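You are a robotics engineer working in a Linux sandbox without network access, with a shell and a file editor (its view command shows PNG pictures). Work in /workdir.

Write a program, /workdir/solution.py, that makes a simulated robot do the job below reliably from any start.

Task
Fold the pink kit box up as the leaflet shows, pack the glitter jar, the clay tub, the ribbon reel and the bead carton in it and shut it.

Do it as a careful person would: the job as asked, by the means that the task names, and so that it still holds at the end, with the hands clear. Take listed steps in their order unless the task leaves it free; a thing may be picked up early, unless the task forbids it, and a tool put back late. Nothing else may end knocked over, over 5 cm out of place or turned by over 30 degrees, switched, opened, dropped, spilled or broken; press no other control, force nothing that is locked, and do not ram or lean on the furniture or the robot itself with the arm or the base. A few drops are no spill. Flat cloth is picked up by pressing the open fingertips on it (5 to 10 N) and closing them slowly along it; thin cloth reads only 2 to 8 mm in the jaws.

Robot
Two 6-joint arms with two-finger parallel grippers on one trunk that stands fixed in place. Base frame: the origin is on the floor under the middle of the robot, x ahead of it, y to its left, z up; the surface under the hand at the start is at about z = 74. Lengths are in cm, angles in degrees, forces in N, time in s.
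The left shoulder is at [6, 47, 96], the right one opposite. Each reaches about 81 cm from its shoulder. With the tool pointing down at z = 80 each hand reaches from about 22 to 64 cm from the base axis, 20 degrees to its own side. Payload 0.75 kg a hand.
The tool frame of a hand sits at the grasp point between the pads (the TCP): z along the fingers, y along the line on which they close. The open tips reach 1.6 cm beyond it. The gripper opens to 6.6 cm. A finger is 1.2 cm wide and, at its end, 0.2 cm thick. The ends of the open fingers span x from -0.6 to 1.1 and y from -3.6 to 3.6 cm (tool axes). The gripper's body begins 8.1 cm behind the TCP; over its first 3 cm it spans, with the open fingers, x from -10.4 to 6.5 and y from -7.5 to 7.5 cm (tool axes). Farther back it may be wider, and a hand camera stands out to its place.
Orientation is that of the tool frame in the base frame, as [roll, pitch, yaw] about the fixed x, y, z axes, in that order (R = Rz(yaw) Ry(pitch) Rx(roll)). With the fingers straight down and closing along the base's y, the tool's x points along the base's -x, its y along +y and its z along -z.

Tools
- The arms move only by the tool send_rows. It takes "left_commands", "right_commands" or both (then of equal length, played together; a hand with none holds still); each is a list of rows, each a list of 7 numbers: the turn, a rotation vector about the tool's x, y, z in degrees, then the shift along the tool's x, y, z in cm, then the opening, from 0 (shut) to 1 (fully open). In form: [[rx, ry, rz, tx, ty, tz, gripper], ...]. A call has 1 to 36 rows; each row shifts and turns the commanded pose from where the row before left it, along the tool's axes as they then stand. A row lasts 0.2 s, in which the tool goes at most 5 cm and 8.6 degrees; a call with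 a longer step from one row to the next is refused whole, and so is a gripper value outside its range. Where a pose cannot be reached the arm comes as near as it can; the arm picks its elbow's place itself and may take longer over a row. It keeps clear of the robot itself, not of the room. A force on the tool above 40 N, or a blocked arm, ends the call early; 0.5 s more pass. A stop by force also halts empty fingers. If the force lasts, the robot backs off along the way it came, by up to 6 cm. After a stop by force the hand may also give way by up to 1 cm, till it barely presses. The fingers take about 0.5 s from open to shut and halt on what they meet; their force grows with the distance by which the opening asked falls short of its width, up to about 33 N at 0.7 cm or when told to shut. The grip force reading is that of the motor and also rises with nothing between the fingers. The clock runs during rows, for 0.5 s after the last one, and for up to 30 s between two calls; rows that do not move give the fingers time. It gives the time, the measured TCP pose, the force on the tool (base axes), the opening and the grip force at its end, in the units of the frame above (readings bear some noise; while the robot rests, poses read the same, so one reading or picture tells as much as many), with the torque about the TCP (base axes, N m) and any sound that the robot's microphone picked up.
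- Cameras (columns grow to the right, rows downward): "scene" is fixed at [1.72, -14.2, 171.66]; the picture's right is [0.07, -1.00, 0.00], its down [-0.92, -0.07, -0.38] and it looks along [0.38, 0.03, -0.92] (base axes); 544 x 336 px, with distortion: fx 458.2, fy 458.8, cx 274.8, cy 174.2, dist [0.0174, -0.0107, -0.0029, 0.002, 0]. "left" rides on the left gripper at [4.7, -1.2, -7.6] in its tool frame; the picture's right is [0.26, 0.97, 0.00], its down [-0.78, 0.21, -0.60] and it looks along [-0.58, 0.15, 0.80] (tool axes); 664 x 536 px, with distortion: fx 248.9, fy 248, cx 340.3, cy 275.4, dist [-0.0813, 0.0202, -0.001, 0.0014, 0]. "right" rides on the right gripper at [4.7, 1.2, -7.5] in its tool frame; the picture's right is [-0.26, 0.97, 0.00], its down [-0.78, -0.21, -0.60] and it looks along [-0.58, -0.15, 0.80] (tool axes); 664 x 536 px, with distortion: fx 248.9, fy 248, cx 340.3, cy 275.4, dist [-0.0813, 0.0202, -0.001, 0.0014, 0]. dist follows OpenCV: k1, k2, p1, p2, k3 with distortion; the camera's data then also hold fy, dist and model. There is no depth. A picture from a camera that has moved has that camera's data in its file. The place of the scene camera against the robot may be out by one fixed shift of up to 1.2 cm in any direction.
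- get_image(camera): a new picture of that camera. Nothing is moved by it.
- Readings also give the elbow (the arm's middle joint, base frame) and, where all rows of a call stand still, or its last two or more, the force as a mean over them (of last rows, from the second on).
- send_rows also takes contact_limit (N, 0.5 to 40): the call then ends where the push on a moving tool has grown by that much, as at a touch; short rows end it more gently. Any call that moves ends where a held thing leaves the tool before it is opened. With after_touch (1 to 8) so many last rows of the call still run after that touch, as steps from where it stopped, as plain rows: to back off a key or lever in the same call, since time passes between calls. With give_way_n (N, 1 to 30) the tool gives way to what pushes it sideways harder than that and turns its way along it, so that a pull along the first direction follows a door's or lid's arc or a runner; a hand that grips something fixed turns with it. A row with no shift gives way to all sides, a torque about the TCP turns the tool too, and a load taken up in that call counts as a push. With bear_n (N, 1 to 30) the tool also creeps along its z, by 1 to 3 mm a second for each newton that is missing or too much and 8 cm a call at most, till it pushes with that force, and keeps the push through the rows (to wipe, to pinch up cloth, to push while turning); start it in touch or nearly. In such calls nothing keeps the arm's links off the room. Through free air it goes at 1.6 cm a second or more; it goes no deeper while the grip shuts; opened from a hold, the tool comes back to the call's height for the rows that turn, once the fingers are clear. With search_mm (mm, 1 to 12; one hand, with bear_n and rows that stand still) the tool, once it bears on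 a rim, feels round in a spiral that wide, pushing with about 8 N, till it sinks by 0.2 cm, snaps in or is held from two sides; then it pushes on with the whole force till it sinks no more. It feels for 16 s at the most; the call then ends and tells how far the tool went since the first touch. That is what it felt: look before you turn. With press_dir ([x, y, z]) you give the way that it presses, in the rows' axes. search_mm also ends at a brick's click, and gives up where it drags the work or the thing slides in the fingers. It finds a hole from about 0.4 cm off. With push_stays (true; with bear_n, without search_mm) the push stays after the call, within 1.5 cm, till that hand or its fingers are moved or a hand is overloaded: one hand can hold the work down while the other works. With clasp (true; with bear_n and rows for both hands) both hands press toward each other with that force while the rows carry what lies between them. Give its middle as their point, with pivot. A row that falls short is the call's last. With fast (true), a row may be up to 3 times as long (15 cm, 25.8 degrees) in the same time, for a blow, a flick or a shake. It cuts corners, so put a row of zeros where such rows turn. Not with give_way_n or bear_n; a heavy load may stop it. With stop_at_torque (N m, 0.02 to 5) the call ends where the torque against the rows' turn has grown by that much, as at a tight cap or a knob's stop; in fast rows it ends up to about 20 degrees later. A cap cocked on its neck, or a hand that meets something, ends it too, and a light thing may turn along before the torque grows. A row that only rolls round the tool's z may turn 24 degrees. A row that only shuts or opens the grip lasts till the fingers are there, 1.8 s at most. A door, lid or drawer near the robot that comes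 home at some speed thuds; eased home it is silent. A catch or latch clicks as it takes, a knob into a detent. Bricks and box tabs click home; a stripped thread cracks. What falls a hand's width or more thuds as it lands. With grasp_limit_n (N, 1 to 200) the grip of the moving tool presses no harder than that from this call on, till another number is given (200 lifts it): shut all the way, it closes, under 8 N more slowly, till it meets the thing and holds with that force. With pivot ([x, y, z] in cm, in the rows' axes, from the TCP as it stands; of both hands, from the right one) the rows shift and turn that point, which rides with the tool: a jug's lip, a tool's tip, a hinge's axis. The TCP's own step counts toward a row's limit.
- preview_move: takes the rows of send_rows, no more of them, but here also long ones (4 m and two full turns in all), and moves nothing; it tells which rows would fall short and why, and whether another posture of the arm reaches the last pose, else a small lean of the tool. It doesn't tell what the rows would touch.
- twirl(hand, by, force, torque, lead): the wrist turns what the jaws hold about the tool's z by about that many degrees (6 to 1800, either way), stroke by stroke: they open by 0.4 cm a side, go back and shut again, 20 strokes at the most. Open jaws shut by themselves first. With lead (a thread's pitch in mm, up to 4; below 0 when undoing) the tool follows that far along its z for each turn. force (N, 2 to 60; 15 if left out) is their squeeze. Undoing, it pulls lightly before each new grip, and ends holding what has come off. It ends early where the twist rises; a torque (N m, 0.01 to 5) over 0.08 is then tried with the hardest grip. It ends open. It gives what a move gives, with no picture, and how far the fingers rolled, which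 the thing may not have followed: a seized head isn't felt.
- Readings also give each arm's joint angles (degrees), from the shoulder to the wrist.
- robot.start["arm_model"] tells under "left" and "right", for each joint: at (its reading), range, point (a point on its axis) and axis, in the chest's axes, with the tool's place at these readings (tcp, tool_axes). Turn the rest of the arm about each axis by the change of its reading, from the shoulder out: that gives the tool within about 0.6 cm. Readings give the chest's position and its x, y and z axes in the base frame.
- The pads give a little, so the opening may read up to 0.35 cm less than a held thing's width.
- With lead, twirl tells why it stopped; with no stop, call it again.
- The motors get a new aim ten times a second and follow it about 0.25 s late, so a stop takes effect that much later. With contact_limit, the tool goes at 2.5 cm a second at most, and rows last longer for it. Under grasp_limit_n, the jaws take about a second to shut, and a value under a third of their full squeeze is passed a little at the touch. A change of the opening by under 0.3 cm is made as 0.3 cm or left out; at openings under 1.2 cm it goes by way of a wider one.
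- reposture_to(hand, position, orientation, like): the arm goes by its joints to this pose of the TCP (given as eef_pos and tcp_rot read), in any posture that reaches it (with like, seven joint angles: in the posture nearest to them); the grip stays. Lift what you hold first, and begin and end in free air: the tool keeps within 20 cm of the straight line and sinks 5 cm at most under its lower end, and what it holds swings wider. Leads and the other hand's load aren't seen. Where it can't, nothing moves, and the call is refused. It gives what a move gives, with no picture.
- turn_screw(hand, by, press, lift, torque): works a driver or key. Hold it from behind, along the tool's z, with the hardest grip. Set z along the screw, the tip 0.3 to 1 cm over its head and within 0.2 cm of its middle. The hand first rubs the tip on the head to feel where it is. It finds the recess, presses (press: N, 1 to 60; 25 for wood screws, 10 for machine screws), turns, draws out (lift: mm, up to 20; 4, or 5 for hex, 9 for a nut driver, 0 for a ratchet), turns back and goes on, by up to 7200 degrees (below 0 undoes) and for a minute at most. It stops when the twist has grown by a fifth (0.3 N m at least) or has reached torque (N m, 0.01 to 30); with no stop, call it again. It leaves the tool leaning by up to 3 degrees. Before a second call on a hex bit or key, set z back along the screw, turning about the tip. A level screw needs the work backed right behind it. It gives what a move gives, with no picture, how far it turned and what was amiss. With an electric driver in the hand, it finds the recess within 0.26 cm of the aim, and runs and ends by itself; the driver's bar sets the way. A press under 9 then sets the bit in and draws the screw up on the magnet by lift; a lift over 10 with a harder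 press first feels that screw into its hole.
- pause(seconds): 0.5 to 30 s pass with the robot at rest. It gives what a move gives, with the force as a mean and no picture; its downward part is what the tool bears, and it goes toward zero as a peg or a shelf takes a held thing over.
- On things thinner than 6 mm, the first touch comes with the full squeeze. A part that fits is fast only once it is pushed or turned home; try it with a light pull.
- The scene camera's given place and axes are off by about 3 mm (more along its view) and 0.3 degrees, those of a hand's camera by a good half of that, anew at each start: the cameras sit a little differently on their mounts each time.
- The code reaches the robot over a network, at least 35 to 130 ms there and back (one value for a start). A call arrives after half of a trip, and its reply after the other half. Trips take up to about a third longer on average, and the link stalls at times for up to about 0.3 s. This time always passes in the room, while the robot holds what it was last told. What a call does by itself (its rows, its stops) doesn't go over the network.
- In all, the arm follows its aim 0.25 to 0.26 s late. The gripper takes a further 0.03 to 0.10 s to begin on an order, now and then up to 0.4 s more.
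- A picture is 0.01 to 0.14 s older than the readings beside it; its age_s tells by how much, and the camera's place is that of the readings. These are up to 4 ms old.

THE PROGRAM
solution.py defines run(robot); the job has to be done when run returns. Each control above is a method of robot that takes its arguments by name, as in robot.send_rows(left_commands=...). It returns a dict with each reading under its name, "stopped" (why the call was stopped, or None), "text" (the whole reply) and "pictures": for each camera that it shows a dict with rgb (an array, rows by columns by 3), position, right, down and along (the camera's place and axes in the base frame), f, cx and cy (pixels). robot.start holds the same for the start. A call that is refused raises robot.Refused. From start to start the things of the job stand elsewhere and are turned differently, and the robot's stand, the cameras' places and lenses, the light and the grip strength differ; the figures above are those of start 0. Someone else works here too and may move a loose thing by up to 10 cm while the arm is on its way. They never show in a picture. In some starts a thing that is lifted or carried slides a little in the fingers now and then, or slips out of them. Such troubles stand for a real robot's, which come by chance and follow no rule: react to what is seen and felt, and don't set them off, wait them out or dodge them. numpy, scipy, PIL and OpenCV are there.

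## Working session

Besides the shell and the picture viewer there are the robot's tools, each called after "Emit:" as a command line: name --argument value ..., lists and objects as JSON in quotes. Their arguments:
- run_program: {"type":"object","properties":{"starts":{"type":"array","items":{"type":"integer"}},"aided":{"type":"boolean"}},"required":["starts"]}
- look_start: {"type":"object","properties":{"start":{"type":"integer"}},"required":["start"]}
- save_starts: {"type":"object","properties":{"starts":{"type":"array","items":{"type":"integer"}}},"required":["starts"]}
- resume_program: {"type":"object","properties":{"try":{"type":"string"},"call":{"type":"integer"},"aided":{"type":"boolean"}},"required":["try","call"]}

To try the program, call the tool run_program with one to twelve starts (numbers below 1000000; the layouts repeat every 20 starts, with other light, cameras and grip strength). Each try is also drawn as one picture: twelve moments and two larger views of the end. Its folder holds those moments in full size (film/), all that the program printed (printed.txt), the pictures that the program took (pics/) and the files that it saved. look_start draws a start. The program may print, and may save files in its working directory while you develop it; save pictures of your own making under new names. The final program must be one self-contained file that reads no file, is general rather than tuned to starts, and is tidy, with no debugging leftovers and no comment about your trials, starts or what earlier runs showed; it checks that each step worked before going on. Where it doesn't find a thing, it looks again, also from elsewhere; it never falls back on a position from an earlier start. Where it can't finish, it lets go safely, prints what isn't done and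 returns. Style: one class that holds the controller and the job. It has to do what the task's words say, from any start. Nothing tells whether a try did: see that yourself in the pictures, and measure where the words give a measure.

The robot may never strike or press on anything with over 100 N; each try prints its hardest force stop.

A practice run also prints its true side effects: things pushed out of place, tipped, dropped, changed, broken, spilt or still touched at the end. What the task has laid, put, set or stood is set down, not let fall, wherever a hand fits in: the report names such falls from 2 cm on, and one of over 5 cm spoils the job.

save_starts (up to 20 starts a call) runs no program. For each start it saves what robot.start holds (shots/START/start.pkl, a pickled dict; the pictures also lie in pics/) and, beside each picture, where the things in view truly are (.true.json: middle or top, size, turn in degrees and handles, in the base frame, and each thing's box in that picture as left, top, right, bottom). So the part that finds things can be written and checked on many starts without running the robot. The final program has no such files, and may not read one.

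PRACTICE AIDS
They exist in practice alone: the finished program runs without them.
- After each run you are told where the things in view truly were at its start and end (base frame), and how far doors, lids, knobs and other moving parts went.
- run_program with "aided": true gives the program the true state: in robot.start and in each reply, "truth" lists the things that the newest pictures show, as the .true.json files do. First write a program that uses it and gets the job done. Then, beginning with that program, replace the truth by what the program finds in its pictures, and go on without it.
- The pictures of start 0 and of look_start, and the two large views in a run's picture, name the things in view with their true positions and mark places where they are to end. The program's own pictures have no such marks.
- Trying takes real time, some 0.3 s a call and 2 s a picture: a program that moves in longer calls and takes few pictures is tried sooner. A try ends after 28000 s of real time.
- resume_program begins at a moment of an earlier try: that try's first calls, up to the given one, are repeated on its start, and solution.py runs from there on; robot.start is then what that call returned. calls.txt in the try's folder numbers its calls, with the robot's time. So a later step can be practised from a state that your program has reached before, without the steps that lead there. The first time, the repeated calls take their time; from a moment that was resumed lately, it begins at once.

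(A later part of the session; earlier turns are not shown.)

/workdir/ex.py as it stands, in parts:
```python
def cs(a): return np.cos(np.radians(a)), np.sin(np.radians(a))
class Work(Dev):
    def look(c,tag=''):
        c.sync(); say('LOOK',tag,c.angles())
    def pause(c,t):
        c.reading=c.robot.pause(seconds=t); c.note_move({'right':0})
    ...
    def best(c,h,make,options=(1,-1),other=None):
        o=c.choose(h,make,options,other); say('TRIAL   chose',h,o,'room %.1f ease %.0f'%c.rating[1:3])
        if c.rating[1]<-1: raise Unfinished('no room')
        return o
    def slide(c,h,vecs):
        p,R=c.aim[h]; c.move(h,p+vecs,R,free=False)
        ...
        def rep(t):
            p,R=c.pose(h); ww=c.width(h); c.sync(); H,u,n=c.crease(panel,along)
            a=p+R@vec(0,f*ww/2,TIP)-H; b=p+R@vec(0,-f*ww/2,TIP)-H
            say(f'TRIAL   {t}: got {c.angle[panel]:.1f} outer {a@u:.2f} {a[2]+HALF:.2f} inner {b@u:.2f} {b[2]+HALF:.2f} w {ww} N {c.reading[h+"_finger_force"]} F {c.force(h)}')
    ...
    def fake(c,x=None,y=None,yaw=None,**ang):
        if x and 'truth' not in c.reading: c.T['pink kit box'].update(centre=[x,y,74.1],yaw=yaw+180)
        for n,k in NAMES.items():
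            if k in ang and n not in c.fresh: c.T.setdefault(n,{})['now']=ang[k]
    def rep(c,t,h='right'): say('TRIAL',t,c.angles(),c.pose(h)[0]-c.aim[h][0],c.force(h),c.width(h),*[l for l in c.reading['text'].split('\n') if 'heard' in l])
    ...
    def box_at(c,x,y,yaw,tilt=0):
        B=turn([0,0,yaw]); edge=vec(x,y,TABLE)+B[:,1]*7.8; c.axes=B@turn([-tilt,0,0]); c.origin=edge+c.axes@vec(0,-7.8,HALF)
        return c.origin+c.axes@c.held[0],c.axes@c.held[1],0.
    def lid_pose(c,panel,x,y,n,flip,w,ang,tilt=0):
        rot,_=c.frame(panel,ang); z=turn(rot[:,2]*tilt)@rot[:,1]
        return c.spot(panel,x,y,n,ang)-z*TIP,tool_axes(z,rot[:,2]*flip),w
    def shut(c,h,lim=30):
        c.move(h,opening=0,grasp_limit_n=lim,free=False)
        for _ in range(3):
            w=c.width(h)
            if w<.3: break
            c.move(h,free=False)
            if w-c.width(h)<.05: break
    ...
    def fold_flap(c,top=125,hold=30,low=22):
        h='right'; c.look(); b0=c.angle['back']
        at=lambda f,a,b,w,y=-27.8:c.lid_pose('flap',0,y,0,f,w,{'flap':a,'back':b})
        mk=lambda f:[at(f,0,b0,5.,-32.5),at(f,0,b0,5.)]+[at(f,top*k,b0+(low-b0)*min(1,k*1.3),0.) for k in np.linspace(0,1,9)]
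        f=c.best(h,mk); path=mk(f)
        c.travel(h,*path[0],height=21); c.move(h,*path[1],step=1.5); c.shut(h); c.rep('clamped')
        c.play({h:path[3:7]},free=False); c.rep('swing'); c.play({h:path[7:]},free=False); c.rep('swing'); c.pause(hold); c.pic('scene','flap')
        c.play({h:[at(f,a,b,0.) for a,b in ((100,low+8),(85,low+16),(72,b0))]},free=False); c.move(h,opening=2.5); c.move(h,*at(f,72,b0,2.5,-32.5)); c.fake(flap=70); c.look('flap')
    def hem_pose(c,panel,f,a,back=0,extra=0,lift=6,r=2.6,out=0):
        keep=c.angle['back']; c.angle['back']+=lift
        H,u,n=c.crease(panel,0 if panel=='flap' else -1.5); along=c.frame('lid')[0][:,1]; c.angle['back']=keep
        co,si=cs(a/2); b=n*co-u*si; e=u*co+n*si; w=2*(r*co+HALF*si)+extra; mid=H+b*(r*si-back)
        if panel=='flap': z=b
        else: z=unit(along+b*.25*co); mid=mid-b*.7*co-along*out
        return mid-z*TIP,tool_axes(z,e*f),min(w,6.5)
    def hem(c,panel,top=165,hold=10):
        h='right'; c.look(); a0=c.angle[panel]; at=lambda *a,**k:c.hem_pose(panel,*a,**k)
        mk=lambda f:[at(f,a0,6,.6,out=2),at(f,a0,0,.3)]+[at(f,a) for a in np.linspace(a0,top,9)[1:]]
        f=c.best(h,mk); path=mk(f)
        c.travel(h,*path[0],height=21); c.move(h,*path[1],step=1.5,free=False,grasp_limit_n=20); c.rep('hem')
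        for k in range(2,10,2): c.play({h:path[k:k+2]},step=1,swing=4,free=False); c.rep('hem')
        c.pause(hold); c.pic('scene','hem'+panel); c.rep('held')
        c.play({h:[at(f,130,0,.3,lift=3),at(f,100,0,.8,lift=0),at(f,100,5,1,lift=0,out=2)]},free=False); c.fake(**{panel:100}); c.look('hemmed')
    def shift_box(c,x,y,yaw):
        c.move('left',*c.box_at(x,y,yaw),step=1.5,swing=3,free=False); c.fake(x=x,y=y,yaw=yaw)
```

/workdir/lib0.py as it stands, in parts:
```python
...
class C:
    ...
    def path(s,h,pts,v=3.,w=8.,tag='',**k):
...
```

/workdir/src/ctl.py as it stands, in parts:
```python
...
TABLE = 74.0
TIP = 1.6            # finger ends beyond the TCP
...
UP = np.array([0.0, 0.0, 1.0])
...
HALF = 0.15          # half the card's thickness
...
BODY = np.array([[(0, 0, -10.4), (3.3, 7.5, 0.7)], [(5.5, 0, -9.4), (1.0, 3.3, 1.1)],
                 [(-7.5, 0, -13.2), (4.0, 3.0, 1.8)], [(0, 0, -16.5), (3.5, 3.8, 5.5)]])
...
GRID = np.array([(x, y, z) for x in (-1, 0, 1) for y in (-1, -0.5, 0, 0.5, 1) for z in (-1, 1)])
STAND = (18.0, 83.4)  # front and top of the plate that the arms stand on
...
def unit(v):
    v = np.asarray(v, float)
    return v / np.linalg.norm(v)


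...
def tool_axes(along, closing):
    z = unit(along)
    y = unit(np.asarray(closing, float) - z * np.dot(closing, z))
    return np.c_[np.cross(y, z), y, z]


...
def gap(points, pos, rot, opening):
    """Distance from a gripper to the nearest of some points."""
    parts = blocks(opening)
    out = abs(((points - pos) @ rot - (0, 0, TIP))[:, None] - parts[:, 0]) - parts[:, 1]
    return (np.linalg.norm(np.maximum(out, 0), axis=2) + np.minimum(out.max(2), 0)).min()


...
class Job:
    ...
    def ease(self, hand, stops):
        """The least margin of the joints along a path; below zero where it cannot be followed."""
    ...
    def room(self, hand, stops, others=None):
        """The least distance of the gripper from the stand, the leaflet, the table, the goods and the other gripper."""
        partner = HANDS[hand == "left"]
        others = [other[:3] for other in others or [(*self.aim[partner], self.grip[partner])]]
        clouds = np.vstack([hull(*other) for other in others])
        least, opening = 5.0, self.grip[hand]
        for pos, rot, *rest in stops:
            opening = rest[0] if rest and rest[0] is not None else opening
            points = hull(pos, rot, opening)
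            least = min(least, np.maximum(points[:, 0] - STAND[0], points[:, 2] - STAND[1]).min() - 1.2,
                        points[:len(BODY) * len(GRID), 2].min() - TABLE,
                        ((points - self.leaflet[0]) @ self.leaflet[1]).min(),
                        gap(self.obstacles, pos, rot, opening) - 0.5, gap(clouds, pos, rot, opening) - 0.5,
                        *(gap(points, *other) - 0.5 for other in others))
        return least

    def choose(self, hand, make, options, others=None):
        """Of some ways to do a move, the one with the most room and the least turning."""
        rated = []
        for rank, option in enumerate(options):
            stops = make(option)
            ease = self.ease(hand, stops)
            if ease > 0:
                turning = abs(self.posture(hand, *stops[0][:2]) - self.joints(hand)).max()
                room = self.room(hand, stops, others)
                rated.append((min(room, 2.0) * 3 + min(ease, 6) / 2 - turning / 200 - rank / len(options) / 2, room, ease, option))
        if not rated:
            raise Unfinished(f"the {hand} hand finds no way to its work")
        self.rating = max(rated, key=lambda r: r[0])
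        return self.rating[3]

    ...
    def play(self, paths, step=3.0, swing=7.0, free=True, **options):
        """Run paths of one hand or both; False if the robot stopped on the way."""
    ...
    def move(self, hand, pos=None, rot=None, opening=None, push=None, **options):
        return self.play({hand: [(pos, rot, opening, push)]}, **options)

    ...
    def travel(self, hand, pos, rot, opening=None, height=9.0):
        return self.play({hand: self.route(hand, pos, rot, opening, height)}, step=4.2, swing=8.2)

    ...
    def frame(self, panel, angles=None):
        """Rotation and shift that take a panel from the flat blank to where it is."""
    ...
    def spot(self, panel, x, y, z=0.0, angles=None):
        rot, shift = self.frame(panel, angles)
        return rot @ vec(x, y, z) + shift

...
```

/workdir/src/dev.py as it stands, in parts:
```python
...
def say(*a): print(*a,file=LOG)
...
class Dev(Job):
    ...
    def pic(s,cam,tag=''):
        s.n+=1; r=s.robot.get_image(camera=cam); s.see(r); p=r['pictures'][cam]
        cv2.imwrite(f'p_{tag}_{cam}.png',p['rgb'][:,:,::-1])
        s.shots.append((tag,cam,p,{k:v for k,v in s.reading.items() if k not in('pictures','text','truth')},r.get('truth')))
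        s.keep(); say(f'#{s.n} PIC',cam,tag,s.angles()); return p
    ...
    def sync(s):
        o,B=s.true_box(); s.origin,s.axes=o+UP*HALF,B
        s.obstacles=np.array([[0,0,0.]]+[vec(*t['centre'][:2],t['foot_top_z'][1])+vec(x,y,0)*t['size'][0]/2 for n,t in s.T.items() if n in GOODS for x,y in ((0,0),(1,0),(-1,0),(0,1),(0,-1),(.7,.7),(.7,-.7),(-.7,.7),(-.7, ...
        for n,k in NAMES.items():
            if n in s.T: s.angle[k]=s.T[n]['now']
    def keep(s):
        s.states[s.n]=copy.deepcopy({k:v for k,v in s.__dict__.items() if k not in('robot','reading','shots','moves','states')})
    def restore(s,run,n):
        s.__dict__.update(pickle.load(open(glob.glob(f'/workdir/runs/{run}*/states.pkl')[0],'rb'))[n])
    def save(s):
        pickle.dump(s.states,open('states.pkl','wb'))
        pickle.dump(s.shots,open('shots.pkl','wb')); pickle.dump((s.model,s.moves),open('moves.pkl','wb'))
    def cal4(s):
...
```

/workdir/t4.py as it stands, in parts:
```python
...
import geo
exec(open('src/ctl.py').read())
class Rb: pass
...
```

```bash
cd /workdir; HIDE='[RL][BF]E|[RL]S|FW|IW|WT' ./lf 034
```

```text
251 LOOK BW=44 RW=4? LW=65 [35.2 -6.0] -7.0
251 chose right 1 room 4.2 ease 19
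253 hem BW=44? RW=4? LW=65 [35.0 -6.0 74.3] -8.0 [-0.04 0.23 0.03] [5.3 0. -2.9] 4.9
254 hem BW=44? RW=4? LW=67 [34.6 -6.1 74.3] -9.0 [0.13 -0.05 -0.02] [4. -0.5 -3.8] 3.92
255 hem BW=44? RW=4? LW=76 [34.3 -6.1 74.3] -11.0 tilt 1 [0.28 -0.14 0.14] [4.1 0.3 -1.5] 2.94
256 hem BW=44? RW=4? LW=79 [34.0 -6.2 74.3] -12.0 tilt 1 [0.31 -0.21 0.14] [5.6 0.3 -3.4] 2.04
257 hem BW=44? RW=4? LW=85 [33.8 -6.2 74.3] -13.0 tilt 1 [0.58 -0.3 0.3 ] [5.4 -1.8 -0.7] 1.01
259 held BW=44? RW=4? LW=85 [33.8 -6.2 74.4] -13.0 tilt 2 [0.45 -0.3 0.34] [4. -1.1 0. ] 1.01
260 LOOK hemmed BW=44? RW=4? LW=66 [34.8 -6.1 74.5] -9.0 tilt 2
262 LOOK BW=44? RW=4? LW=66 [35.8 -6.2 74.3] 8.0 tilt 1
262 chose right 1 room 3.5 ease 16
265 clamped BW=44? RW=5 LW=66? [35.9 -6.2 74.5] 10.0 tilt 1 [-0.13 0.17 0.1 ] [3.4 1.8 -3.7] 0.2
266 roll BW=44? RW=56 LID=3 LW=66? [35.9 -6.3 74.5] 10.0 tilt 1 [-0.01 0.2 0.25] [-0.7 1.1 -1.8] 0.22
267 roll BW=44? RW=113 LID=5 LW=66? [35.5 -6.4 74.5] 9.0 tilt 1 [-0. 0.17 0.12] [-3.4 -0.6 1. ] 0.2
272 LOOK wing BW=44? RW=62 LW=66? [36.0 -6.2 74.7] 10.0 tilt 1
272 LOOK BW=44? RW=62 LW=66? [36.0 -6.2 74.7] 10.0 tilt 1
272 chose right -1 room 2.8 ease 20
274 hem BW=44? RW=62 LW=66? [36.1 -6.2 74.8] 10.0 tilt 1 [0.09 -0.08 -0.17] [-0.8 -1.5 -4. ] 4.9
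275 hem BW=44? RW=66 LW=66? [36.7 -5.9 74.8] 12.0 tilt 1 [0.1 0.15 0.04] [-0.5 -1.4 -2.8] 3.92
276 hem BW=44? RW=72 LW=66? [37.1 -5.7 74.7] 14.0 [0.05 0.16 -0.06] [-2. -1.6 -1.5] 3.02
277 hem BW=44? RW=70 LW=66? [37.2 -5.7 74.7] 15.0 [-0.01 0.06 -0.13] [-5.9 -1.9 2. ] 2.07
278 hem BW=44? RW=70 LW=66? [37.6 -5.4 74.6] 17.0 tilt 2 [-0.09 0.13 -0.02] [-5.3 -1.9 2.2] 1.01
280 held BW=44? RW=70 LW=66? [37.6 -5.4 74.6] 17.0 tilt 2 [0.07 0.17 0.01] [-3.4 -1.4 1.9] 1.01
281 LOOK hemmed BW=44? RW=65 LW=66? [36.3 -6.1 74.8] 12.0 tilt 2
283 LOOK BW=44? RW=65 LW=66? [35.2 -6.3 74.6] 2.0 tilt 3
283 chose right 1 room 4.7 ease 20
286 clamped BW=44? RW=65 LW=66 [35.2 -6.3 74.6] 1.0 tilt 3 [0. 0.08 -0.06] [-0.2 0.9 1.6] 0.2
287 swing BW=44? FL=60 RW=65 LW=66 [35.5 -6.2 74.5] 2.0 tilt 2 [0.12 0.17 0.04] [-3.8 -1.6 0.6] 0.2
288 swing BW=44? FL=123 RW=65 LW=66 [35.9 -6.0 74.5] 2.0 tilt 2 [0.41 -0.07 0.11] [-3.5 -6.3 2.9] 0.17
293 LOOK flap BW=24? FL=71 RW=65? LW=66 [35.5 -6.1 74.3] 2.0 tilt 1
293 LOOK BW=24? FL=71 RW=65? LW=66 [35.5 -6.1 74.3] 2.0 tilt 1
293 chose right 1 room -5.0 ease 3
```

```bash
cd /workdir; python3 - <<'E'
s=open('src/dev.py').read()
s=s.replace("""            if n in s.T: s.angle[k]=s.T[n]['now']
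""","""            if n in s.T: s.angle[k]=s.T[n]['now']
        if 'truth' in s.reading and 'back wall' not in s.fresh:
            for n,k,m in (('lid','lid',(0,-19.27)),('lid flap','flap',(0,-28.26)),('left lid wing','wing+',(10.05,-19.26)),('right lid wing','wing-',(-10.05,-19.26))):
                if n in s.fresh:
                    if 'lid' not in s.fresh and s.angle['lid']<14: s.angle['lid']=0
                    s.angle['back']=min(range(0,92),key=lambda b:np.linalg.norm(s.spot(k,*m,0,{'back':b})-s.T[n]['centre']))
                    s.T.setdefault('back wall',{})['now']=s.angle['back']; break
""")
open('src/dev.py','w').write(s)
s=open('ex.py').read()
s=s.replace("def hem_pose(c,panel,f,a,back=0,extra=0,lift=6,r=2.6,out=0):","def hem_pose(c,panel,f,a,back=0,extra=0,lift=6,r=2.6,out=0,ov=0):")
s=s.replace("mid=H+b*(r*si-back)","mid=H+b*(r*si-back)-u*ov")
s=s.replace("def hem(c,panel,top=165,hold=10):","def hem(c,panel,ov,top=165,hold=5):")
s=s.replace("+[at(f,a) for a in np.linspace(a0,top,9)[1:]]","+[at(f,a,ov=ov*k) for a,k in ((a0+4,.4),(a0+10,.7),((a0+115)/2,.9),(105,1),(118,.9),(130,.7),(150,.4),(top,.2))]")
s=s.replace("""        c.move('left',*c.box_at(x,y,yaw),step=1.5,swing=3,free=False); c.fake(x=x,y=y,yaw=yaw)
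""","""        c.move('left',*c.box_at(x,y,yaw),step=1.5,swing=3,free=False); c.fake(x=x,y=y,yaw=yaw); c.move('left',push=-UP*12,free=False)
    def roll_wing(c,s,top=150,tilt=45,hold=6):
        h='right'; c.look(); sg=1 if s=='+' else -1; P='wing'+s; a0=c.angle[P]
        def at(f,a,w,out=0):
            p,R,w=c.lid_pose(P,sg*10.8,-23.2,0,f,w,{P:a},sg*tilt); return p-R[:,2]*out,R,w
        mk=lambda f:[at(f,a0,3.,4),at(f,a0,3.)]+[at(f,a,0.) for a in np.linspace(a0,top,9)]
        f=c.best(h,mk); path=mk(f); say('TRIAL',path[1][1][:,2])
        c.travel(h,*path[0],height=21); c.move(h,*path[1],step=1.5); c.shut(h); c.rep('clamped')
        for k in (3,7,9): c.play({h:path[k:k+(4 if k==3 else 2)]},free=False); c.rep('roll')
        c.pause(hold); c.pic('scene','wing'+s); c.pic('right','wing'+s)
        c.play({h:[at(f,a,0.) for a in (130,110,90)]},free=False); c.move(h,opening=1.6); c.move(h,*at(f,90,1.6,5)); c.fake(**{P:85}); c.look('wing')
""")
open('ex.py','w').write(s)
E
cat > e.py <<'E'
FROM=('034',283)
def exp(c):
    c.shift_box(35,-6,-5); c.roll_wing('+'); c.slide('right',UP*3); c.shift_box(36,-6,8)
    c.hem('wing-',3); c.slide('right',UP*3); c.shift_box(35,-6,0)
    c.fold_flap(135,6); c.hem('flap',1.5); c.pic('scene','end')
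E
./mk; python3 dry2.py | grep 'chose\|ok\|Unf\|TRIAL \['
```

```text
TRIAL   chose right 1 room 4.0 ease 4
TRIAL   chose right 1 room 3.0 ease 19
TRIAL   chose right 1 room 1.3 ease 20
TRIAL   chose right 1 room 5.0 ease 21
dry ok
```

Emit:
resume_program --try "034_start4" --call 283 --aided true

```text
start 4: the program ran to its end; ended at 675 s after 51 calls; force stops 0; side effects: kit box front is still touched; kit box inner is still touched; picture: runs/035_start4/film.png
truly, at the start (base frame, cm): pink kit box middle [35.5, -13.9, 74.1], turned -180.0 degrees; glitter jar middle [39.1, 19.3, 76.5], turned -94.0 degrees; pink kit box inside top [35.5, -14.1, 74.3], turned -180.0 degrees; clay tub middle [38.5, 11.3, 76.4], turned -94.0 degrees; ribbon reel middle [29.1, 20.0, 75.9], turned -94.0 degrees; bead carton middle [28.5, 12.1, 76.0], turned -94.0 degrees; kit goods board middle [33.8, 15.7, 74.4], turned -94.0 degrees; pink kit box right side middle [24.6, -14.0, 74.1], turned to 0.0 degrees (shut 90.0, open 0.0); pink kit box right front ear middle [24.5, -3.8, 74.1], turned to -0.0 degrees (shut 90.0, open 0.0); pink kit box front wall middle [35.4, -4.0, 74.1], turned to -0.0 degrees (shut 90.0, open 0.0); pink kit box inner wall middle [35.4, 1.2, 74.1], turned to 0.0 degrees (shut 90.0, open 0.0); pink kit box wall top middle [35.4, -1.4, 74.1], turned to -0.0 degrees (shut 90.0, open 0.0); pink kit box right back ear middle [24.6, -23.8, 74.1], turned to 0.0 degrees (shut 90.0, open 0.0); pink kit box back wall middle [35.5, -23.8, 74.1], turned to -0.0 degrees (shut 90.0, open 0.0); pink kit box left side middle [46.4, -13.8, 74.1], turned to 0.0 degrees (shut 90.0, open 0.0); pink kit box left front ear middle [46.3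, -3.6, 74.1], turned to -0.0 degrees (shut 90.0, open 0.0)
truly, at the end (base frame, cm): pink kit box middle [34.6, -5.3, 74.1], turned -179.0 degrees; glitter jar middle [39.1, 19.3, 76.5], turned -94.0 degrees; pink kit box inside top [34.6, -5.5, 74.3], turned -179.0 degrees; clay tub middle [38.5, 11.3, 76.4], turned -94.0 degrees; ribbon reel middle [29.1, 20.0, 75.9], turned -94.0 degrees; bead carton middle [28.5, 12.1, 76.0], turned -94.0 degrees; pink kit box inner wall middle [34.4, 1.7, 76.6], turned to 101.1 degrees (shut 90.0, open 0.0); pink kit box front wall middle [34.4, 2.3, 76.4], turned to 89.9 degrees (shut 90.0, open 0.0); pink kit box wall top middle [34.4, 2.0, 78.7], turned to 79.4 degrees (shut 90.0, open 0.0); pink kit box lid flap middle [35.0, -26.3, 87.2], turned to 98.8 degrees (shut 90.0, open 0.0); pink kit box lid middle [34.9, -22.0, 81.5], turned to -1.1 degrees (shut 90.0, open 0.0); pink kit box left side middle [43.2, -5.1, 76.4], turned to 88.8 degrees (shut 90.0, open 0.0); pink kit box right side middle [25.9, -5.5, 76.4], turned to 88.8 degrees (shut 90.0, open 0.0); pink kit box left lid wing middle [43.2, -21.0, 83.0], turned to 85.6 degrees (shut 90.0, open 0.0); kit goods board middle [33.8, 15.7, 74.4], turned -94.0 degrees; pink kit box right lid wing middle [26.0, -21.5, 82.9], turned to 65.4 degrees (shut 90.0, open 0.0)
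truly, parts that move: pink kit box right side turns from 90 (shut) to 0 (open) degrees: 0 at the start, 0 to 88.8 on the way, 88.8 at the end; pink kit box right front ear turns from 90 (shut) to 0 (open) degrees: -0 at the start, -0 to -0 on the way, -0 at the end; pink kit box front wall turns from 90 (shut) to 0 (open) degrees: -0 at the start, -0 to 90.2 on the way, 89.9 at the end; pink kit box inner wall turns from 90 (shut) to 0 (open) degrees: 0 at the start, 0 to 101.2 on the way, 101.1 at the end; pink kit box wall top turns from 90 (shut) to 0 (open) degrees: -0 at the start, -0 to 79.4 on the way, 79.4 at the end; pink kit box right back ear turns from 90 (shut) to 0 (open) degrees: 0 at the start, 0 to 88.9 on the way, 88.8 at the end; pink kit box back wall turns from 90 (shut) to 0 (open) degrees: -0 at the start, -0 to 43.5 on the way, 39.2 at the end; pink kit box left side turns from 90 (shut) to 0 (open) degrees: 0 at the start, 0 to 88.8 on the way, 88.8 at the end
```

```bash
cd /workdir; HIDE='[RL][BF]E|[RL]S|FW|IW|WT' ./lf 035
```

```text
285 LOOK BW=41? RW=65 LW=66? [35.2 -6.0] -4.0
285 chose right 1 room 3.5 ease 2
285 [-0.28 0.13 -0.95]
289 clamped BW=41? RW=65? LW=65 [35.3 -6.0] -3.0 [0.04 -0.06 -0.16] [-0.6 1. -0.3] 0.17
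290 roll BW=41? RW=65? LW=108 [35.1 -6.0] -4.0 [0.21 -0.33 -0.13] [5.8 2.3 -0.3] 0.17
291 roll BW=41? RW=65? LW=128 [34.9 -6.0] -5.0 [0.35 -0.31 0.03] [4.4 0.7 -0.3] 0.2
292 roll BW=41? FL=-35 RW=65? LID=-9 LW=144 [34.8 -6.1] -6.0 [0.38 -0.81 -0.13] [4.9 -0.6 -0.2] 0.2
298 LOOK wing BW=44? FL=-18 RW=65? LW=86 [35.0 -6.0] -4.0
301 LOOK BW=44? FL=-18 RW=65? LW=86 [36.0 -5.9] 8.0
301 chose right 1 room 3.0 ease 19
303 hem BW=44? FL=-17 RW=65 LW=86? [36.0 -5.9] 8.0 [-0.11 0.15 0.23] [-1.7 -0.8 0. ] 4.87
304 hem BW=44? FL=-17 RW=74 LW=86? [36.4 -5.8] 11.0 [-0.51 0.25 -0.02] [-4.3 -2.3 1.3] 4.31
305 hem BW=44? FL=-17 RW=88 LW=86? [37.1 -5.5] 15.0 [-0.53 0.38 0.06] [-5. -2.1 2.4] 3.42
306 hem BW=44? FL=-17 RW=93 LW=86? [37.2 -5.5] 16.0 [-0.55 0.28 -0.02] [-1. -0.8 -4.4] 2.46
307 hem BW=44? FL=-15 RW=90 LW=86? [37.3 -5.5] 16.0 [-0.4 0.14 0.08] [-5.9 -3.6 2.3] 0.9
309 held BW=44? FL=-15 RW=90 LW=86? [37.3 -5.5] 16.0 [-0.33 0.17 0.08] [-5.2 -2.3 2.5] 0.9
310 LOOK hemmed BW=43? FL=-15 RW=65 LW=86? [36.9 -5.5] 13.0
313 LOOK BW=43? FL=-15 RW=65 LW=86? [34.9 -5.5] 1.0
313 chose right 1 room 0.9 ease 20
316 clamped BW=43? RW=65 LW=86 [34.8 -5.4] 1.0 [-0.15 0.22 -0.03] [2.1 1.3 -3.5] 0.17
317 swing BW=43? FL=64 RW=65 LW=86 [34.8 -5.4] 2.0 [0.13 0.3 0.32] [-4.9 -1.1 0.8] 0.2
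318 swing BW=43? FL=133 RW=65 LW=86 [35.0 -5.3] 2.0 [0.39 0.09 0.25] [-4.9 -7.3 3.7] 0.17
323 LOOK flap BW=39? FL=71 RW=65 LW=86 [34.9 -5.2] 2.0
323 LOOK BW=39? FL=71 RW=65 LW=86 [34.9 -5.2] 2.0
323 chose right 1 room 3.3 ease 23
326 hem BW=39? FL=80 RW=65 LW=86 [34.8 -5.2] 2.0 [0.06 0.14 -0.15] [2.5 -0.1 -3.7] 4.68
327 hem BW=39? FL=111 RW=65 LW=86 [34.8 -5.2] 2.0 [0.16 0.06 -0.04] [1.9 -1.4 -2.7] 4.31
328 hem BW=39? FL=135 RW=65 LW=86 [34.8 -5.2] 2.0 [0.15 -0.03 -0.06] [2.9 -1. -3.2] 3.33
329 hem BW=39? FL=150 RW=65 LW=86 [34.8 -5.2] 1.0 [0.07 0.03 -0.19] [3.5 -1.3 -2.9] 2.3
330 hem BW=39? FL=163 RW=65 LW=86 [34.5 -5.3] 1.0 [-0.22 0.16 -0.21] [-1.1 1.2 0.3] 1.32
332 held BW=39? FL=168 RW=65 LW=86 [34.6 -5.4] 2.0 [-0.15 0.15 -0.12] [-0.7 1.2 -2.7] 0.98
333 LOOK hemmed BW=40? FL=99 RW=65 LW=86 [34.6 -5.3] 1.0
```

```bash
cd /workdir; cat >> ex.py <<'E'
    def stop_front(c):
        h='left'; c.move(h,opening=2.5,free=False); c.slide(h,UP*6); c.look(); X,Y,Z=c.axes.T
        def mk(o):
            z=unit(-Z*cs(o[0])[0]-Y*cs(o[0])[1]); R=tool_axes(z,X*o[1]); p=c.spot('base',0,8.3,3.)-z*TIP
            return [(p+Y*1.5+Z*5,R,0.),(p+Y*1.5,R,0.),(p,R,0.)]
        path=mk(c.best(h,mk,[(l,f) for l in (45,35) for f in (1,-1)]))
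        c.travel(h,*path[0]); c.play({h:path[1:]},step=1.5); c.look('stop')
    def push_pose(c,f,b,l,r,off=0,force=0):
        ang={'back':b,'lid':l}; rot,_=c.frame('lid',ang); X,Y,Z=c.axes.T; co,si=cs(np.interp(b+l,[45,90,180],[10,35,80]))
        z=Y*co-Z*si; R=tool_axes(z,X*f); n=rot[:,2]
        return c.spot('lid',0,-12.14-r,-HALF-off-.6*abs(n@R[:,0]),ang)-z*TIP,R,0.,n*force
    def close_lid(c):
        h='right'; c.look(); b0=c.angle['back']
        mk=lambda f:[c.push_pose(f,b0,0,10,4)]+[c.push_pose(f,b,0,10) for b in np.linspace(b0,90,5)]+[c.push_pose(f,90,l,10-l/45,0,3) for l in range(10,91,10)]
        f=c.best(h,mk); path=mk(f)
        c.travel(h,*path[0],height=21); c.play({h:path[1:6]},step=1.5,free=False); c.rep('back up')
        for p in path[6:]: c.move(h,*p,step=1,free=False); c.rep('lid')
        c.pic('scene','shut'); c.pic('left','shut')
        for F in (10,18): c.move(h,push=-UP*F,free=False); c.rep('press')
        c.pause(8); c.slide(h,UP*6); c.rep('off'); c.pic('scene','off'); c.pic('left','off')
E
cat > e.py <<'E'
FROM=('033',239)
def exp(c):
    c.slide('right',UP*3); c.shift_box(33,-6,-8); c.pic('scene','a'); c.roll_wing('+',157,35); c.slide('right',UP*3); c.shift_box(37,-6,10)
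    c.roll_wing('-',157,35); c.slide('right',UP*3); c.shift_box(35,-6,0)
    c.fold_flap(125,5); c.hem('flap',1.); c.stop_front(); c.close_lid()
E
sed -i "s/c.pic('scene','wing'+s); c.pic('right','wing'+s)/c.pic('left','wing'+s)/; s/at=lambda f,a,b,w,y=-27.8:c.lid_pose('flap',0,y,0,f,w,{'flap':a,'back':b})/at=lambda f,a,b,w,y=-27.8:c.lid_pose('flap',0,y,0,f,w,{'flap':a,'back':b})/" ex.py
./mk; python3 dry2.py | grep 'chose\|ok\|Unf\|TRIAL \['
```

```text
Traceback (most recent call last):
  File "/workdir/dry2.py", line 28, in <module>
    try: G['run'](R()); print('dry ok')
         ~~~~~~~~^^^^^
  File "/workdir/solution.py", line 417, in run
    try: exp(c)
         ~~~^^^
  File "/workdir/solution.py", line 696, in exp
    c.slide('right',UP*3); c.shift_box(33,-6,-8); c.pic('scene','a'); c.roll_wing('+',157,35); c.slide('right',UP*3); c.shift_box(37,-6,10)
                                                                      ~~~~~~~~~~~^^^^^^^^^^^^
  File "/workdir/solution.py", line 669, in roll_wing
    f=c.best(h,mk); path=mk(f); say('TRIAL',path[1][1][:,2])
  File "/workdir/solution.py", line 432, in best
    o=c.choose(h,make,options,other); say('TRIAL   chose',h,o,'room %.1f ease %.0f'%c.rating[1:3])
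  File "/workdir/solution.py", line 206, in choose
    raise Unfinished(f"the {hand} hand finds no way to its work")
Unfinished: the right hand finds no way to its work
```

```bash
cd /workdir; cp e.py e_keep.py; cat > e.py <<'E'
FROM=('033',239)
def exp(c):
  c.look(); c.angle['back']=42
  for s,sg in (('+',1),('-',-1)):
   for tilt in (25,35,45):
    for x,yaw in ((33,-8),(33,5),(33,15),(30,15),(37,10),(37,-5),(37,20)):
        c.aim['left']=c.box_at(x,-6,yaw)[:2]; P='wing'+s
        def at(f,a,w,out=0):
            p,R,w=c.lid_pose(P,sg*10.8,-23.2,0,f,w,{P:a},sg*tilt); return p-R[:,2]*out,R,w
        mk=lambda f:[at(f,0,5.,4),at(f,0,5.)]+[at(f,a,0.) for a in np.linspace(0,157,9)]
        say('TRIAL',s,tilt,x,yaw,[(round(c.ease('right',mk(f)),1),round(c.room('right',mk(f)),1)) for f in (1,-1)])
E
./mk; python3 dry2.py | sed 's/np.float64//g' | grep 'TRIAL' | paste - - | cut -c1-170
```

```text
(no output)
```

```bash
cd /workdir; cat dry2.py | tail -12; python3 dry2.py | tail -3; ls -t /tmp/*/log.txt /tmp/log.txt 2>/dev/null | head
```

```text
        s.r=dict(s.r)
        for h in ('left','right'):
            if h+'_commands' not in k: continue
            p=np.array(s.r[h+'_eef_pos'],float); M=G['from_rpy'](s.r[h+'_tcp_rot']); n=len(k[h+'_commands'])
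            for row in k[h+'_commands']:
                p=p+M@np.array(row[3:6]); M=M@G['turn'](row[:3]); s.put(h,p,M,s.q[h],row[6]*6.6)
        s.r['clock']+=n*.2+.5
        return s.r
    def get_image(s,camera): return s.r
    def pause(s,seconds): return s.r
try: G['run'](R()); print('dry ok')
finally: os.system('grep "chose" log.txt')
dry ok
/tmp/dry/log.txt
```

```bash
cd /workdir; sed 's/np.float64//g; s/TRIAL//' /tmp/dry/log.txt | grep '(' | paste - - | cut -c1-170
```

```text
 + 25 33 -8 [((-53.1), (-0.4)), ((2.9), 5.0)]	 + 25 33 5 [((-34.1), (-7.3)), ((8.8), (-2.6))]
 + 25 33 15 [((-28.9), (-11.5)), ((6.0), (-8.2))]	 + 25 30 15 [((-32.7), (-8.6)), ((11.4), (-5.3))]
 + 25 37 10 [((-25.5), (-13.5)), ((1.5), (-9.5))]	 + 25 37 -5 [((-36.4), (-6.0)), ((5.2), (-0.2))]
 + 25 37 20 [(-1.0, (-17.2)), (-1.0, (-14.6))]	 + 35 33 -8 [((1.4), (-3.0)), ((-67.8), (1.8))]
 + 35 33 5 [((-61.2), (-9.3)), ((3.2), (-6.3))]	 + 35 33 15 [(-1.0, (-13.1)), (-1.0, (-11.5))]
 + 35 30 15 [((-49.9), (-10.2)), ((3.6), (-8.6))]	 + 35 37 10 [(-1.0, (-15.3)), (-1.0, (-13.0))]
 + 35 37 -5 [((-89.0), (-8.5)), ((0.6), (-4.1))]	 + 35 37 20 [(-1.0, (-18.5)), (-1.0, (-17.6))]
 + 45 33 -8 [((7.1), (-5.1)), ((-35.8), (-1.9))]	 + 45 33 5 [((1.0), (-10.8)), (-1.0, (-9.6))]
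 + 45 33 15 [(-1.0, (-14.3)), (-1.0, (-14.3))]	 + 45 30 15 [(-1.0, (-11.3)), (-1.0, (-11.3))]
 + 45 37 10 [(-1.0, (-16.5)), (-1.0, (-16.0))]	 + 45 37 -5 [((4.5), (-10.5)), ((-42.3), (-7.8))]
 + 45 37 20 [(-1.0, (-20.1)), (-1.0, (-20.1))]	 - 25 33 -8 [((-60.9), (-2.3)), ((2.5), (-2.3))]
 - 25 33 5 [((2.1), (-0.5)), ((-139.7), (-0.5))]	 - 25 33 15 [((9.4), (0.8)), ((-137.3), (1.5))]
 - 25 30 15 [((8.2), (0.8)), ((-136.3), (0.9))]	 - 25 37 10 [((7.8), (2.0)), ((-140.1), (1.5))]
 - 25 37 -5 [((-56.1), (-0.5)), (0.5, (-0.5))]	 - 25 37 20 [((13.6), (4.5)), ((-137.6), (2.0))]
 - 35 33 -8 [((-47.2), (-2.6)), ((6.3), (-2.6))]	 - 35 33 5 [(-1.0, (-1.4)), (-1.0, (-1.4))]
 - 35 33 15 [((1.8), (-0.3)), ((-142.0), (-0.4))]	 - 35 30 15 [(0.5, (-0.7)), ((-141.3), (-0.7))]
 - 35 37 10 [(0.5, (0.9)), ((-144.8), (-0.4))]	 - 35 37 -5 [((-56.6), (-1.4)), ((3.4), (-1.4))]
 - 35 37 20 [((6.7), (2.7)), ((-141.4), (0.6))]	 - 45 33 -8 [((-40.2), (-3.0)), ((12.5), (-3.0))]
 - 45 33 5 [(-1.0, (-2.5)), (-1.0, (-2.5))]	 - 45 33 15 [((-212.8), (-1.0)), ((-212.7), (-2.3))]
 - 45 30 15 [(-1.0, (-1.8)), (-1.0, (-2.3))]	 - 45 37 10 [((-214.6), (-0.5)), ((-214.5), (-2.3))]
 - 45 37 -5 [((-46.4), (-2.5)), ((6.6), (-2.5))]	 - 45 37 20 [(0.5, (1.2)), ((-144.0), (-0.7))]
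```

```bash
cd /workdir; python3 - <<'E'
s=open('ex.py').read()
i=s.index('    def roll_wing'); j=s.index('    def stop_front')
s=s[:i]+'''    def roll_wing(c,s,top=150,tilt=45,hold=6):
        h='right'; c.slide(h,UP*3); c.pic('scene','w'); c.look(); sg=1 if s=='+' else -1; P='wing'+s; a0=c.angle[P]
        def at(f,a,w,out=0):
            p,R,w=c.lid_pose(P,sg*10.8,-23.2,0,f,w,{P:a},sg*tilt); return p-R[:,2]*out,R,w
        def mk(o):
            f=o[0]; c.box_at(o[1],-6,o[2])
            return [at(f,a0,5.,4),at(f,a0,5.)]+[at(f,a,0.) for a in np.linspace(a0,top,9)]
        o=c.best(h,mk,[(f,x,yaw) for f in (1,-1) for x in (35,32,38) for yaw in -sg*np.array([10,18,26])]); f=o[0]
        c.shift_box(o[1],-6,o[2]); path=mk(o)
        c.travel(h,*path[0],height=21); c.move(h,*path[1],step=1.5); c.shut(h); c.rep('clamped')
        for k in (3,7,9): c.play({h:path[k:k+(4 if k==3 else 2)]},free=False); c.rep('roll')
        c.pause(hold); c.pic('scene','wing'+s)
        c.play({h:[at(f,a,0.) for a in (130,110,90)]},free=False); c.move(h,opening=1.6); c.move(h,*at(f,90,1.6,5)); c.fake(**{P:85}); c.look('wing')
'''+s[j:]
open('ex.py','w').write(s)
E
cat > e.py <<'E'
FROM=('033',239)
def exp(c):
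    c.roll_wing('+',157,33); c.roll_wing('-',157,33); c.slide('right',UP*3); c.shift_box(35,-6,0)
    c.fold_flap(125,5); c.hem('flap',1.); c.stop_front(); c.close_lid()
E
./mk; python3 dry2.py | grep 'chose\|ok\|Unf\|TRIAL \['
```

```text
TRIAL   chose right (1, 32, np.int64(-26)) room -3.4 ease 5Traceback (most recent call last):
  File "/workdir/dry2.py", line 28, in <module>
    try: G['run'](R()); print('dry ok')
         ~~~~~~~~^^^^^
  File "/workdir/solution.py", line 417, in run
    try: exp(c)
         ~~~^^^
  File "/workdir/solution.py", line 699, in exp
    c.roll_wing('+',157,33); c.roll_wing('-',157,33); c.slide('right',UP*3); c.shift_box(35,-6,0)
    ~~~~~~~~~~~^^^^^^^^^^^^
  File "/workdir/solution.py", line 671, in roll_wing
    o=c.best(h,mk,[(f,x,yaw) for f in (1,-1) for x in (35,32,38) for yaw in -sg*np.array([10,18,26])]); f=o[0]
  File "/workdir/solution.py", line 433, in best
    if c.rating[1]<-1: raise Unfinished('no room')
                       ^^^^^^^^^^^^^^^^^^^^^^^^^^^
Unfinished: no room
```

```bash
cd /workdir; python3 - <<'E'
s=open('src/ctl.py').read()
s=s.replace("""            least = min(least, np.maximum(points[:, 0] - STAND[0], points[:, 2] - STAND[1]).min() - 1.2,
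                        points[:len(BODY) * len(GRID), 2].min() - TABLE,
                        ((points - self.leaflet[0]) @ self.leaflet[1]).min(),
                        gap(self.obstacles, pos, rot, opening) - 0.5, gap(clouds, pos, rot, opening) - 0.5,
                        *(gap(points, *other) - 0.5 for other in others))
""","""            terms = (np.maximum(points[:, 0] - STAND[0], points[:, 2] - STAND[1]).min() - 1.2,
                        points[:len(BODY) * len(GRID), 2].min() - TABLE,
                        ((points - self.leaflet[0]) @ self.leaflet[1]).min(),
                        gap(self.obstacles, pos, rot, opening) - 0.5, gap(clouds, pos, rot, opening) - 0.5,
                        *(gap(points, *other) - 0.5 for other in others))
            if min(terms) < least: least, self.why = min(terms), ("stand table leaflet goods" + " hand" * 99).split()[np.argmin(terms)]
""").replace("least, opening = 5.0, self.grip[hand]","least, opening, self.why = 5.0, self.grip[hand], ''").replace("room, ease, option))","room, ease, option, self.why))")
open('src/ctl.py','w').write(s)
s=open('ex.py').read()
s=s.replace("'room %.1f ease %.0f'%c.rating[1:3])","'room %.1f ease %.0f'%c.rating[1:3],c.rating[4])")
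open('ex.py','w').write(s)
E
./mk; python3 dry2.py 2>&1| grep 'chose'; grep LOOK /tmp/dry/log.txt
```

```text
TRIAL   chose right (1, 32, np.int64(-26)) room -3.4 ease 5 hand
LOOK  RS=89? RFE=90? FW=90? IW=101? WT=79? RBE=89? BW=90? LS=89? LFE=90? FL=1? RW=4? LBE=90? | box [37.1, -6.3, 74.5] yaw 1.0 tilt 0
```

```bash
cd /workdir; sed -i "s/^    c.roll_wing('+',157,33)/    c.T['back wall']['now']=43; c.roll_wing('+',157,33)/" e.py; ./mk; python3 dry2.py 2>&1| grep 'chose\|ok\|Unf'
```

```text
TRIAL   chose right (1, 35, np.int64(-26)) room 2.6 ease 8 stand
TRIAL   chose right (1, 35, np.int64(26)) room 2.8 ease 10 leaflet
TRIAL   chose right 1 room 4.5 ease 20 hand
TRIAL   chose right 1 room 5.0 ease 21 
TRIAL   chose left (35, -1) room 1.1 ease 10 goods
TRIAL   chose right -1 room 1.7 ease 2 table
    try: G['run'](R()); print('dry ok')
```

```bash
cd /workdir; python3 dry2.py 2>&1| tail -8 | cut -c1-200; tail -2 /tmp/dry/log.txt | cut -c1-150
```

```text
         ~~~^^^
  File "/workdir/solution.py", line 701, in exp
    c.fold_flap(125,5); c.hem('flap',1.); c.stop_front(); c.close_lid()
                                                          ~~~~~~~~~~~^^
  File "/workdir/solution.py", line 693, in close_lid
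    c.travel(h,*path[0],height=21); c.play({h:path[1:6]},step=1.5,free=False); c.rep('back up')
    ~~~~~~~~^^^^^^^^^^^^^^^^^^^^^^
TypeError: Job.travel() got multiple values for argument 'height'
LOOK  RS=89? RFE=90? FW=90? IW=101? WT=79? RBE=89? BW=43? LS=89? LFE=90? FL=100? RW=85? LW=85? LBE=90? | box [35, -6, 74.1] yaw 0 tilt 0
TRIAL   chose right -1 room 1.7 ease 2 table
```

```bash
cd /workdir; sed -i "s/c.travel(h,\*path\[0\],height=21); c.play({h:path\[1:6\]}/c.travel(h,path[0][0]-c.axes[:,1]*5,*path[0][1:3],height=18); c.play({h:path[0:6]}/; s/c.push_pose(f,b0,0,10,4)/c.push_pose(f,b0,0,10,2)/" ex.py; ./mk; python3 dry2.py 2>&1| tail -1
```

```text
dry ok
```

Emit:
resume_program --try "033_start4" --call 239 --aided true

```text
start 4: the program ran to its end; ended at 616 s after 76 calls; force stops 0; side effects: kit box back is still touched; kit box lid is still touched; kit box front is still touched; picture: runs/036_start4/film.png
truly, at the start (base frame, cm): pink kit box middle [35.5, -13.9, 74.1], turned -180.0 degrees; glitter jar middle [39.1, 19.3, 76.5], turned -94.0 degrees; pink kit box inside top [35.5, -14.1, 74.3], turned -180.0 degrees; clay tub middle [38.5, 11.3, 76.4], turned -94.0 degrees; ribbon reel middle [29.1, 20.0, 75.9], turned -94.0 degrees; bead carton middle [28.5, 12.1, 76.0], turned -94.0 degrees; kit goods board middle [33.8, 15.7, 74.4], turned -94.0 degrees; pink kit box right side middle [24.6, -14.0, 74.1], turned to 0.0 degrees (shut 90.0, open 0.0); pink kit box right front ear middle [24.5, -3.8, 74.1], turned to -0.0 degrees (shut 90.0, open 0.0); pink kit box front wall middle [35.4, -4.0, 74.1], turned to -0.0 degrees (shut 90.0, open 0.0); pink kit box inner wall middle [35.4, 1.2, 74.1], turned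 to 0.0 degrees (shut 90.0, open 0.0); pink kit box wall top middle [35.4, -1.4, 74.1], turned to -0.0 degrees (shut 90.0, open 0.0); pink kit box right back ear middle [24.6, -23.8, 74.1], turned to 0.0 degrees (shut 90.0, open 0.0); pink kit box back wall middle [35.5, -23.8, 74.1], turned to -0.0 degrees (shut 90.0, open 0.0); pink kit box left side middle [46.4, -13.8, 74.1], turned to 0.0 degrees (shut 90.0, open 0.0); pink kit box left front ear middle [46.3, -3.6, 74.1], turned to -0.0 degrees (shut 90.0, open 0.0)
truly, at the end (base frame, cm): pink kit box middle [37.4, -3.0, 77.9], turned -177.0 degrees; glitter jar middle [39.1, 19.3, 76.5], turned -94.0 degrees; clay tub middle [38.6, 11.5, 76.4], turned -93.0 degrees; ribbon reel middle [29.1, 20.0, 75.9], turned -94.0 degrees; bead carton middle [28.6, 12.1, 76.0], turned -94.0 degrees; pink kit box wall top middle [37.0, 5.5, 78.6], turned to 79.0 degrees (shut 90.0, open 0.0); pink kit box front wall middle [37.0, 4.8, 76.4], turned to 90.6 degrees (shut 90.0, open 0.0); pink kit box inner wall middle [37.0, 4.2, 76.9], turned to 99.9 degrees (shut 90.0, open 0.0); pink kit box back wall middle [37.7, -8.8, 83.3], turned to 91.5 degrees (shut 90.0, open 0.0); pink kit box lid middle [37.6, -2.8, 90.5], turned to 14.7 degrees (shut 90.0, open 0.0); kit goods board middle [33.8, 15.7, 74.4], turned -94.0 degrees; pink kit box right lid wing middle [29.3, -1.7, 89.7], turned to 89.7 degrees (shut 90.0, open 0.0); pink kit box left side middle [46.1, -1.6, 79.7], turned to 88.7 degrees (shut 90.0, open 0.0); pink kit box right side middle [28.7, -2.4, 80.0], turned to 88.7 degrees (shut 90.0, open 0.0); pink kit box lid flap middle [37.4, 3.2, 94.3], turned to 98.0 degrees (shut 90.0, open 0.0); leaflet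 middle [65.4, -17.8, 87.3], turned -89.0 degrees
truly, parts that move: pink kit box right side turns from 90 (shut) to 0 (open) degrees: 0 at the start, 0 to 88.8 on the way, 88.7 at the end; pink kit box right front ear turns from 90 (shut) to 0 (open) degrees: -0 at the start, -0 to -0 on the way, -0 at the end; pink kit box front wall turns from 90 (shut) to 0 (open) degrees: -0 at the start, -0 to 90.6 on the way, 90.6 at the end; pink kit box inner wall turns from 90 (shut) to 0 (open) degrees: 0 at the start, 0 to 101.2 on the way, 99.9 at the end; pink kit box wall top turns from 90 (shut) to 0 (open) degrees: -0 at the start, -0 to 79.6 on the way, 79 at the end; pink kit box right back ear turns from 90 (shut) to 0 (open) degrees: 0 at the start, 0 to 122.4 on the way, 113.4 at the end; pink kit box back wall turns from 90 (shut) to 0 (open) degrees: -0 at the start, -0.9 to 91.7 on the way, 91.5 at the end; pink kit box left side turns from 90 (shut) to 0 (open) degrees: 0 at the start, 0 to 88.8 on the way, 88.7 at the end
```

```bash
cd /workdir; HIDE='[RL][BF]E|[RL]S|FW|IW|WT' ./lf 036
```

```text
241 LOOK BW=45? RW=4? [37.1 -6.3 74.5] 1.0
241 chose right (1 35 np.int64(-26)) room 3.2 ease 9 stand
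246 clamped BW=45? RW=4? [35.1 -6.0] -25.0 [0.07 0.1 -0.01] [4.6 3. -0.8] 0.2
247 roll BW=45? RW=4? LW=76 [35.1 -6.0] -25.0 tilt 1 [0.25 -0.25 -0.1 ] [5.7 1.8 -1.9] 0.2
248 roll BW=45? RW=4? LW=116 [35.0 -6.0 74.3] -26.0 tilt 1 [0.42 -0.34 0.15] [7.1 2.9 -2.5] 0.2
249 roll BW=47 FL=-31 RW=4? LID=-11 LW=147 [35.0 -6.0 74.5] -26.0 tilt 2 [0.69 -0.87 0.21] [2.3 -1.3 1.1] 0.28
254 LOOK wing BW=48? FL=-9 RW=4? LW=87 [35.0 -5.9] -26.0 tilt 1
256 LOOK BW=48? FL=-9 RW=4? LW=87 [35.0 -5.9] -26.0
256 chose right (1 35 np.int64(26)) room 4.0 ease 9 leaflet
261 clamped BW=48? FL=-9 RW=5 LW=87? [34.9 -5.9] 26.0 [0.08 0.13 0.14] [-2.8 -2.1 3.2] 0.17
262 roll BW=48? FL=-9 RW=79 LID=3 LW=87? [34.9 -5.9] 26.0 [0.02 -0.02 -0.03] [-4. -1.1 0.1] 0.2
263 roll BW=48? FL=-9 RW=118 LID=3 LW=87? [34.9 -5.9] 26.0 [0.08 -0.07 -0.1 ] [-3.3 -2.4 1.4] 0.2
264 roll BW=48? FL=-27 RW=153 LW=87 [35.0 -5.9] 26.0 [0.2 -0.14 -0.13] [-7. -5.1 1.1] 0.2
269 LOOK wing BW=43? RW=90 LW=87? [35.0 -5.9] 27.0
272 LOOK BW=42? RW=90? LW=87? [34.9 -5.9] 1.0
272 chose right 1 room 4.6 ease 20 hand
275 clamped BW=42? RW=90 LW=87 [34.9 -5.9] 1.0 [0.16 0.14 -0.01] [5.2 0.6 0. ] 0.17
276 swing BW=42? FL=60 RW=90 LW=87 [34.9 -5.9] 1.0 [0.09 0.09 0.09] [-2.6 -1.3 0.4] 0.2
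277 swing BW=42? FL=123 RW=90 LW=87 [35.0 -5.9] 2.0 [0.33 -0. 0.31] [-5.6 -5.4 2.9] 0.17
282 LOOK flap BW=40? FL=71 RW=90? LW=87 [35.1 -5.9] 2.0
282 LOOK BW=40? FL=71 RW=90? LW=87 [35.1 -5.9] 2.0
282 chose right 1 room 3.7 ease 24 table
285 hem BW=40? FL=74 RW=90? LW=87 [35.0 -5.9] 2.0 [0.07 -0.05 -0.02] [1.5 -1.4 -4. ] 4.68
286 hem BW=46 FL=98 RW=90? LW=87 [35.0 -5.9] 2.0 [0.16 -0.07 -0. ] [3.2 -1.8 -2.9] 4.31
287 hem BW=44 FL=126 RW=90? LW=87 [35.0 -5.9] 2.0 [0.11 -0.28 0.09] [3.2 -1.1 -1.6] 3.42
288 hem BW=44 FL=157 RW=90? LW=87 [35.0 -5.9] 1.0 [-0.22 -0.18 -0.34] [2.2 -0.8 -3. ] 1.62
289 hem BW=43 FL=160 RW=90? LW=87 [35.0 -5.9] 1.0 [0.04 -0.01 -0.33] [-2.2 1.8 0.2] 1.37
291 held BW=44? FL=167 RW=90 LW=87 [35.1 -5.9] 2.0 [0.3 -0.05 -0.11] [-0.1 0.7 -2.1] 0.95
292 LOOK hemmed BW=40? FL=98 RW=90 LW=87 [35.0 -5.9] 1.0
294 LOOK BW=40? FL=98 RW=90 LW=87 [35.0 -5.9] 1.0
294 chose left (35 -1) room 1.2 ease 9 goods
296 LOOK stop BW=39? FL=98 RW=90 LW=87 [35.0 -6.3] 1.0
296 LOOK BW=39? FL=98 RW=90 LW=87 [35.0 -6.3] 1.0
296 chose right -1 room 2.0 ease 3 hand
298 back up BW=55 FL=98 RW=90 LW=87 [34.9 -7.4 77.9] 0.0 tilt 29 [0.28 -0.38 -0.18] [0.3 -0.6 -3. ] 0.0
299 lid BW=62 FL=98? RW=90 LW=87 [35.0 -7.3 79.3] 1.0 tilt 40 [0. 0.27 0.28] [-2.7 -2.7 0.6] 0.0
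300 lid BW=83 FL=98? RW=90 LW=87 [35.2 -7.3 79.2] 1.0 tilt 39 [0.12 0.2 0.23] [-2.2 -5.1 1.6] 0.0
301 lid BW=91 FL=98? RW=90 LW=87 [35.6 -6.8 79.0] 1.0 tilt 39 [0.93 -0.29 0.47] [-2.6 -6.8 4.8] 0.0
302 lid BW=91 FL=98? RW=90 LW=87 [36.5 -6.2 78.8] 4.0 tilt 37 [2.33 -1.24 1.14] [-4.1 -14.7 12.5] 0.0
303 lid BW=92 FL=98? RW=90? LW=87 [36.8 -6.0 78.6] 5.0 tilt 36 [4.1 -2.19 2.02] [-1.4 -20.1 20.6] 0.0
304 lid BW=92 FL=98? RW=90 LW=87 [38.2 -5.0 76.9] 14.0 tilt 21 [5.08 -3.7 0.67] [1.6 -21.1 9.9] 0.0
305 #305 t w 0.0 6.4 ['stopped in row 2 (right hand): the arm was blocked (hand on something outside); the commanded pose is now the measured one'] ||RS=89? WT
305 lid BW=91 FL=98? RW=90 LW=87 [38.4 -4.7 75.9] 16.0 tilt 13 [0. 0. 0.] [4.7 2.2 -0.1] 0.0
306 lid BW=92 FL=98? RW=90 LID=13 LW=87 [37.5 -2.9 75.1] 9.0 tilt 7 [4.19 -3.93 0.29] [-0.3 -19.5 6.2] 0.0
307 lid BW=92 FL=98? RW=90 LID=25 LW=87 [37.6 -2.5 74.3] 6.0 tilt 1 [4.07 -4.07 0. ] [-2.8 -21.8 3.9] 0.0
310 press BW=92 FL=98? RW=90 LID=26 LW=87? [37.6 -2.5] 6.0 [4.08 -4.08 -0.27] [0.6 -18.4 10.6] 0.0
311 press BW=92 FL=98? RW=90 LID=26 LW=87? [37.6 -2.5] 6.0 [4.09 -4.08 -0.28] [1.8 -16.8 18.5] 0.0
313 off BW=92 FL=98? RW=90 LID=15 LW=87? [37.4 -3.0 77.8] 3.0 tilt 27 [2.51 -1.95 0.41] [0.6 -9.2 2.5] 0.0
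```

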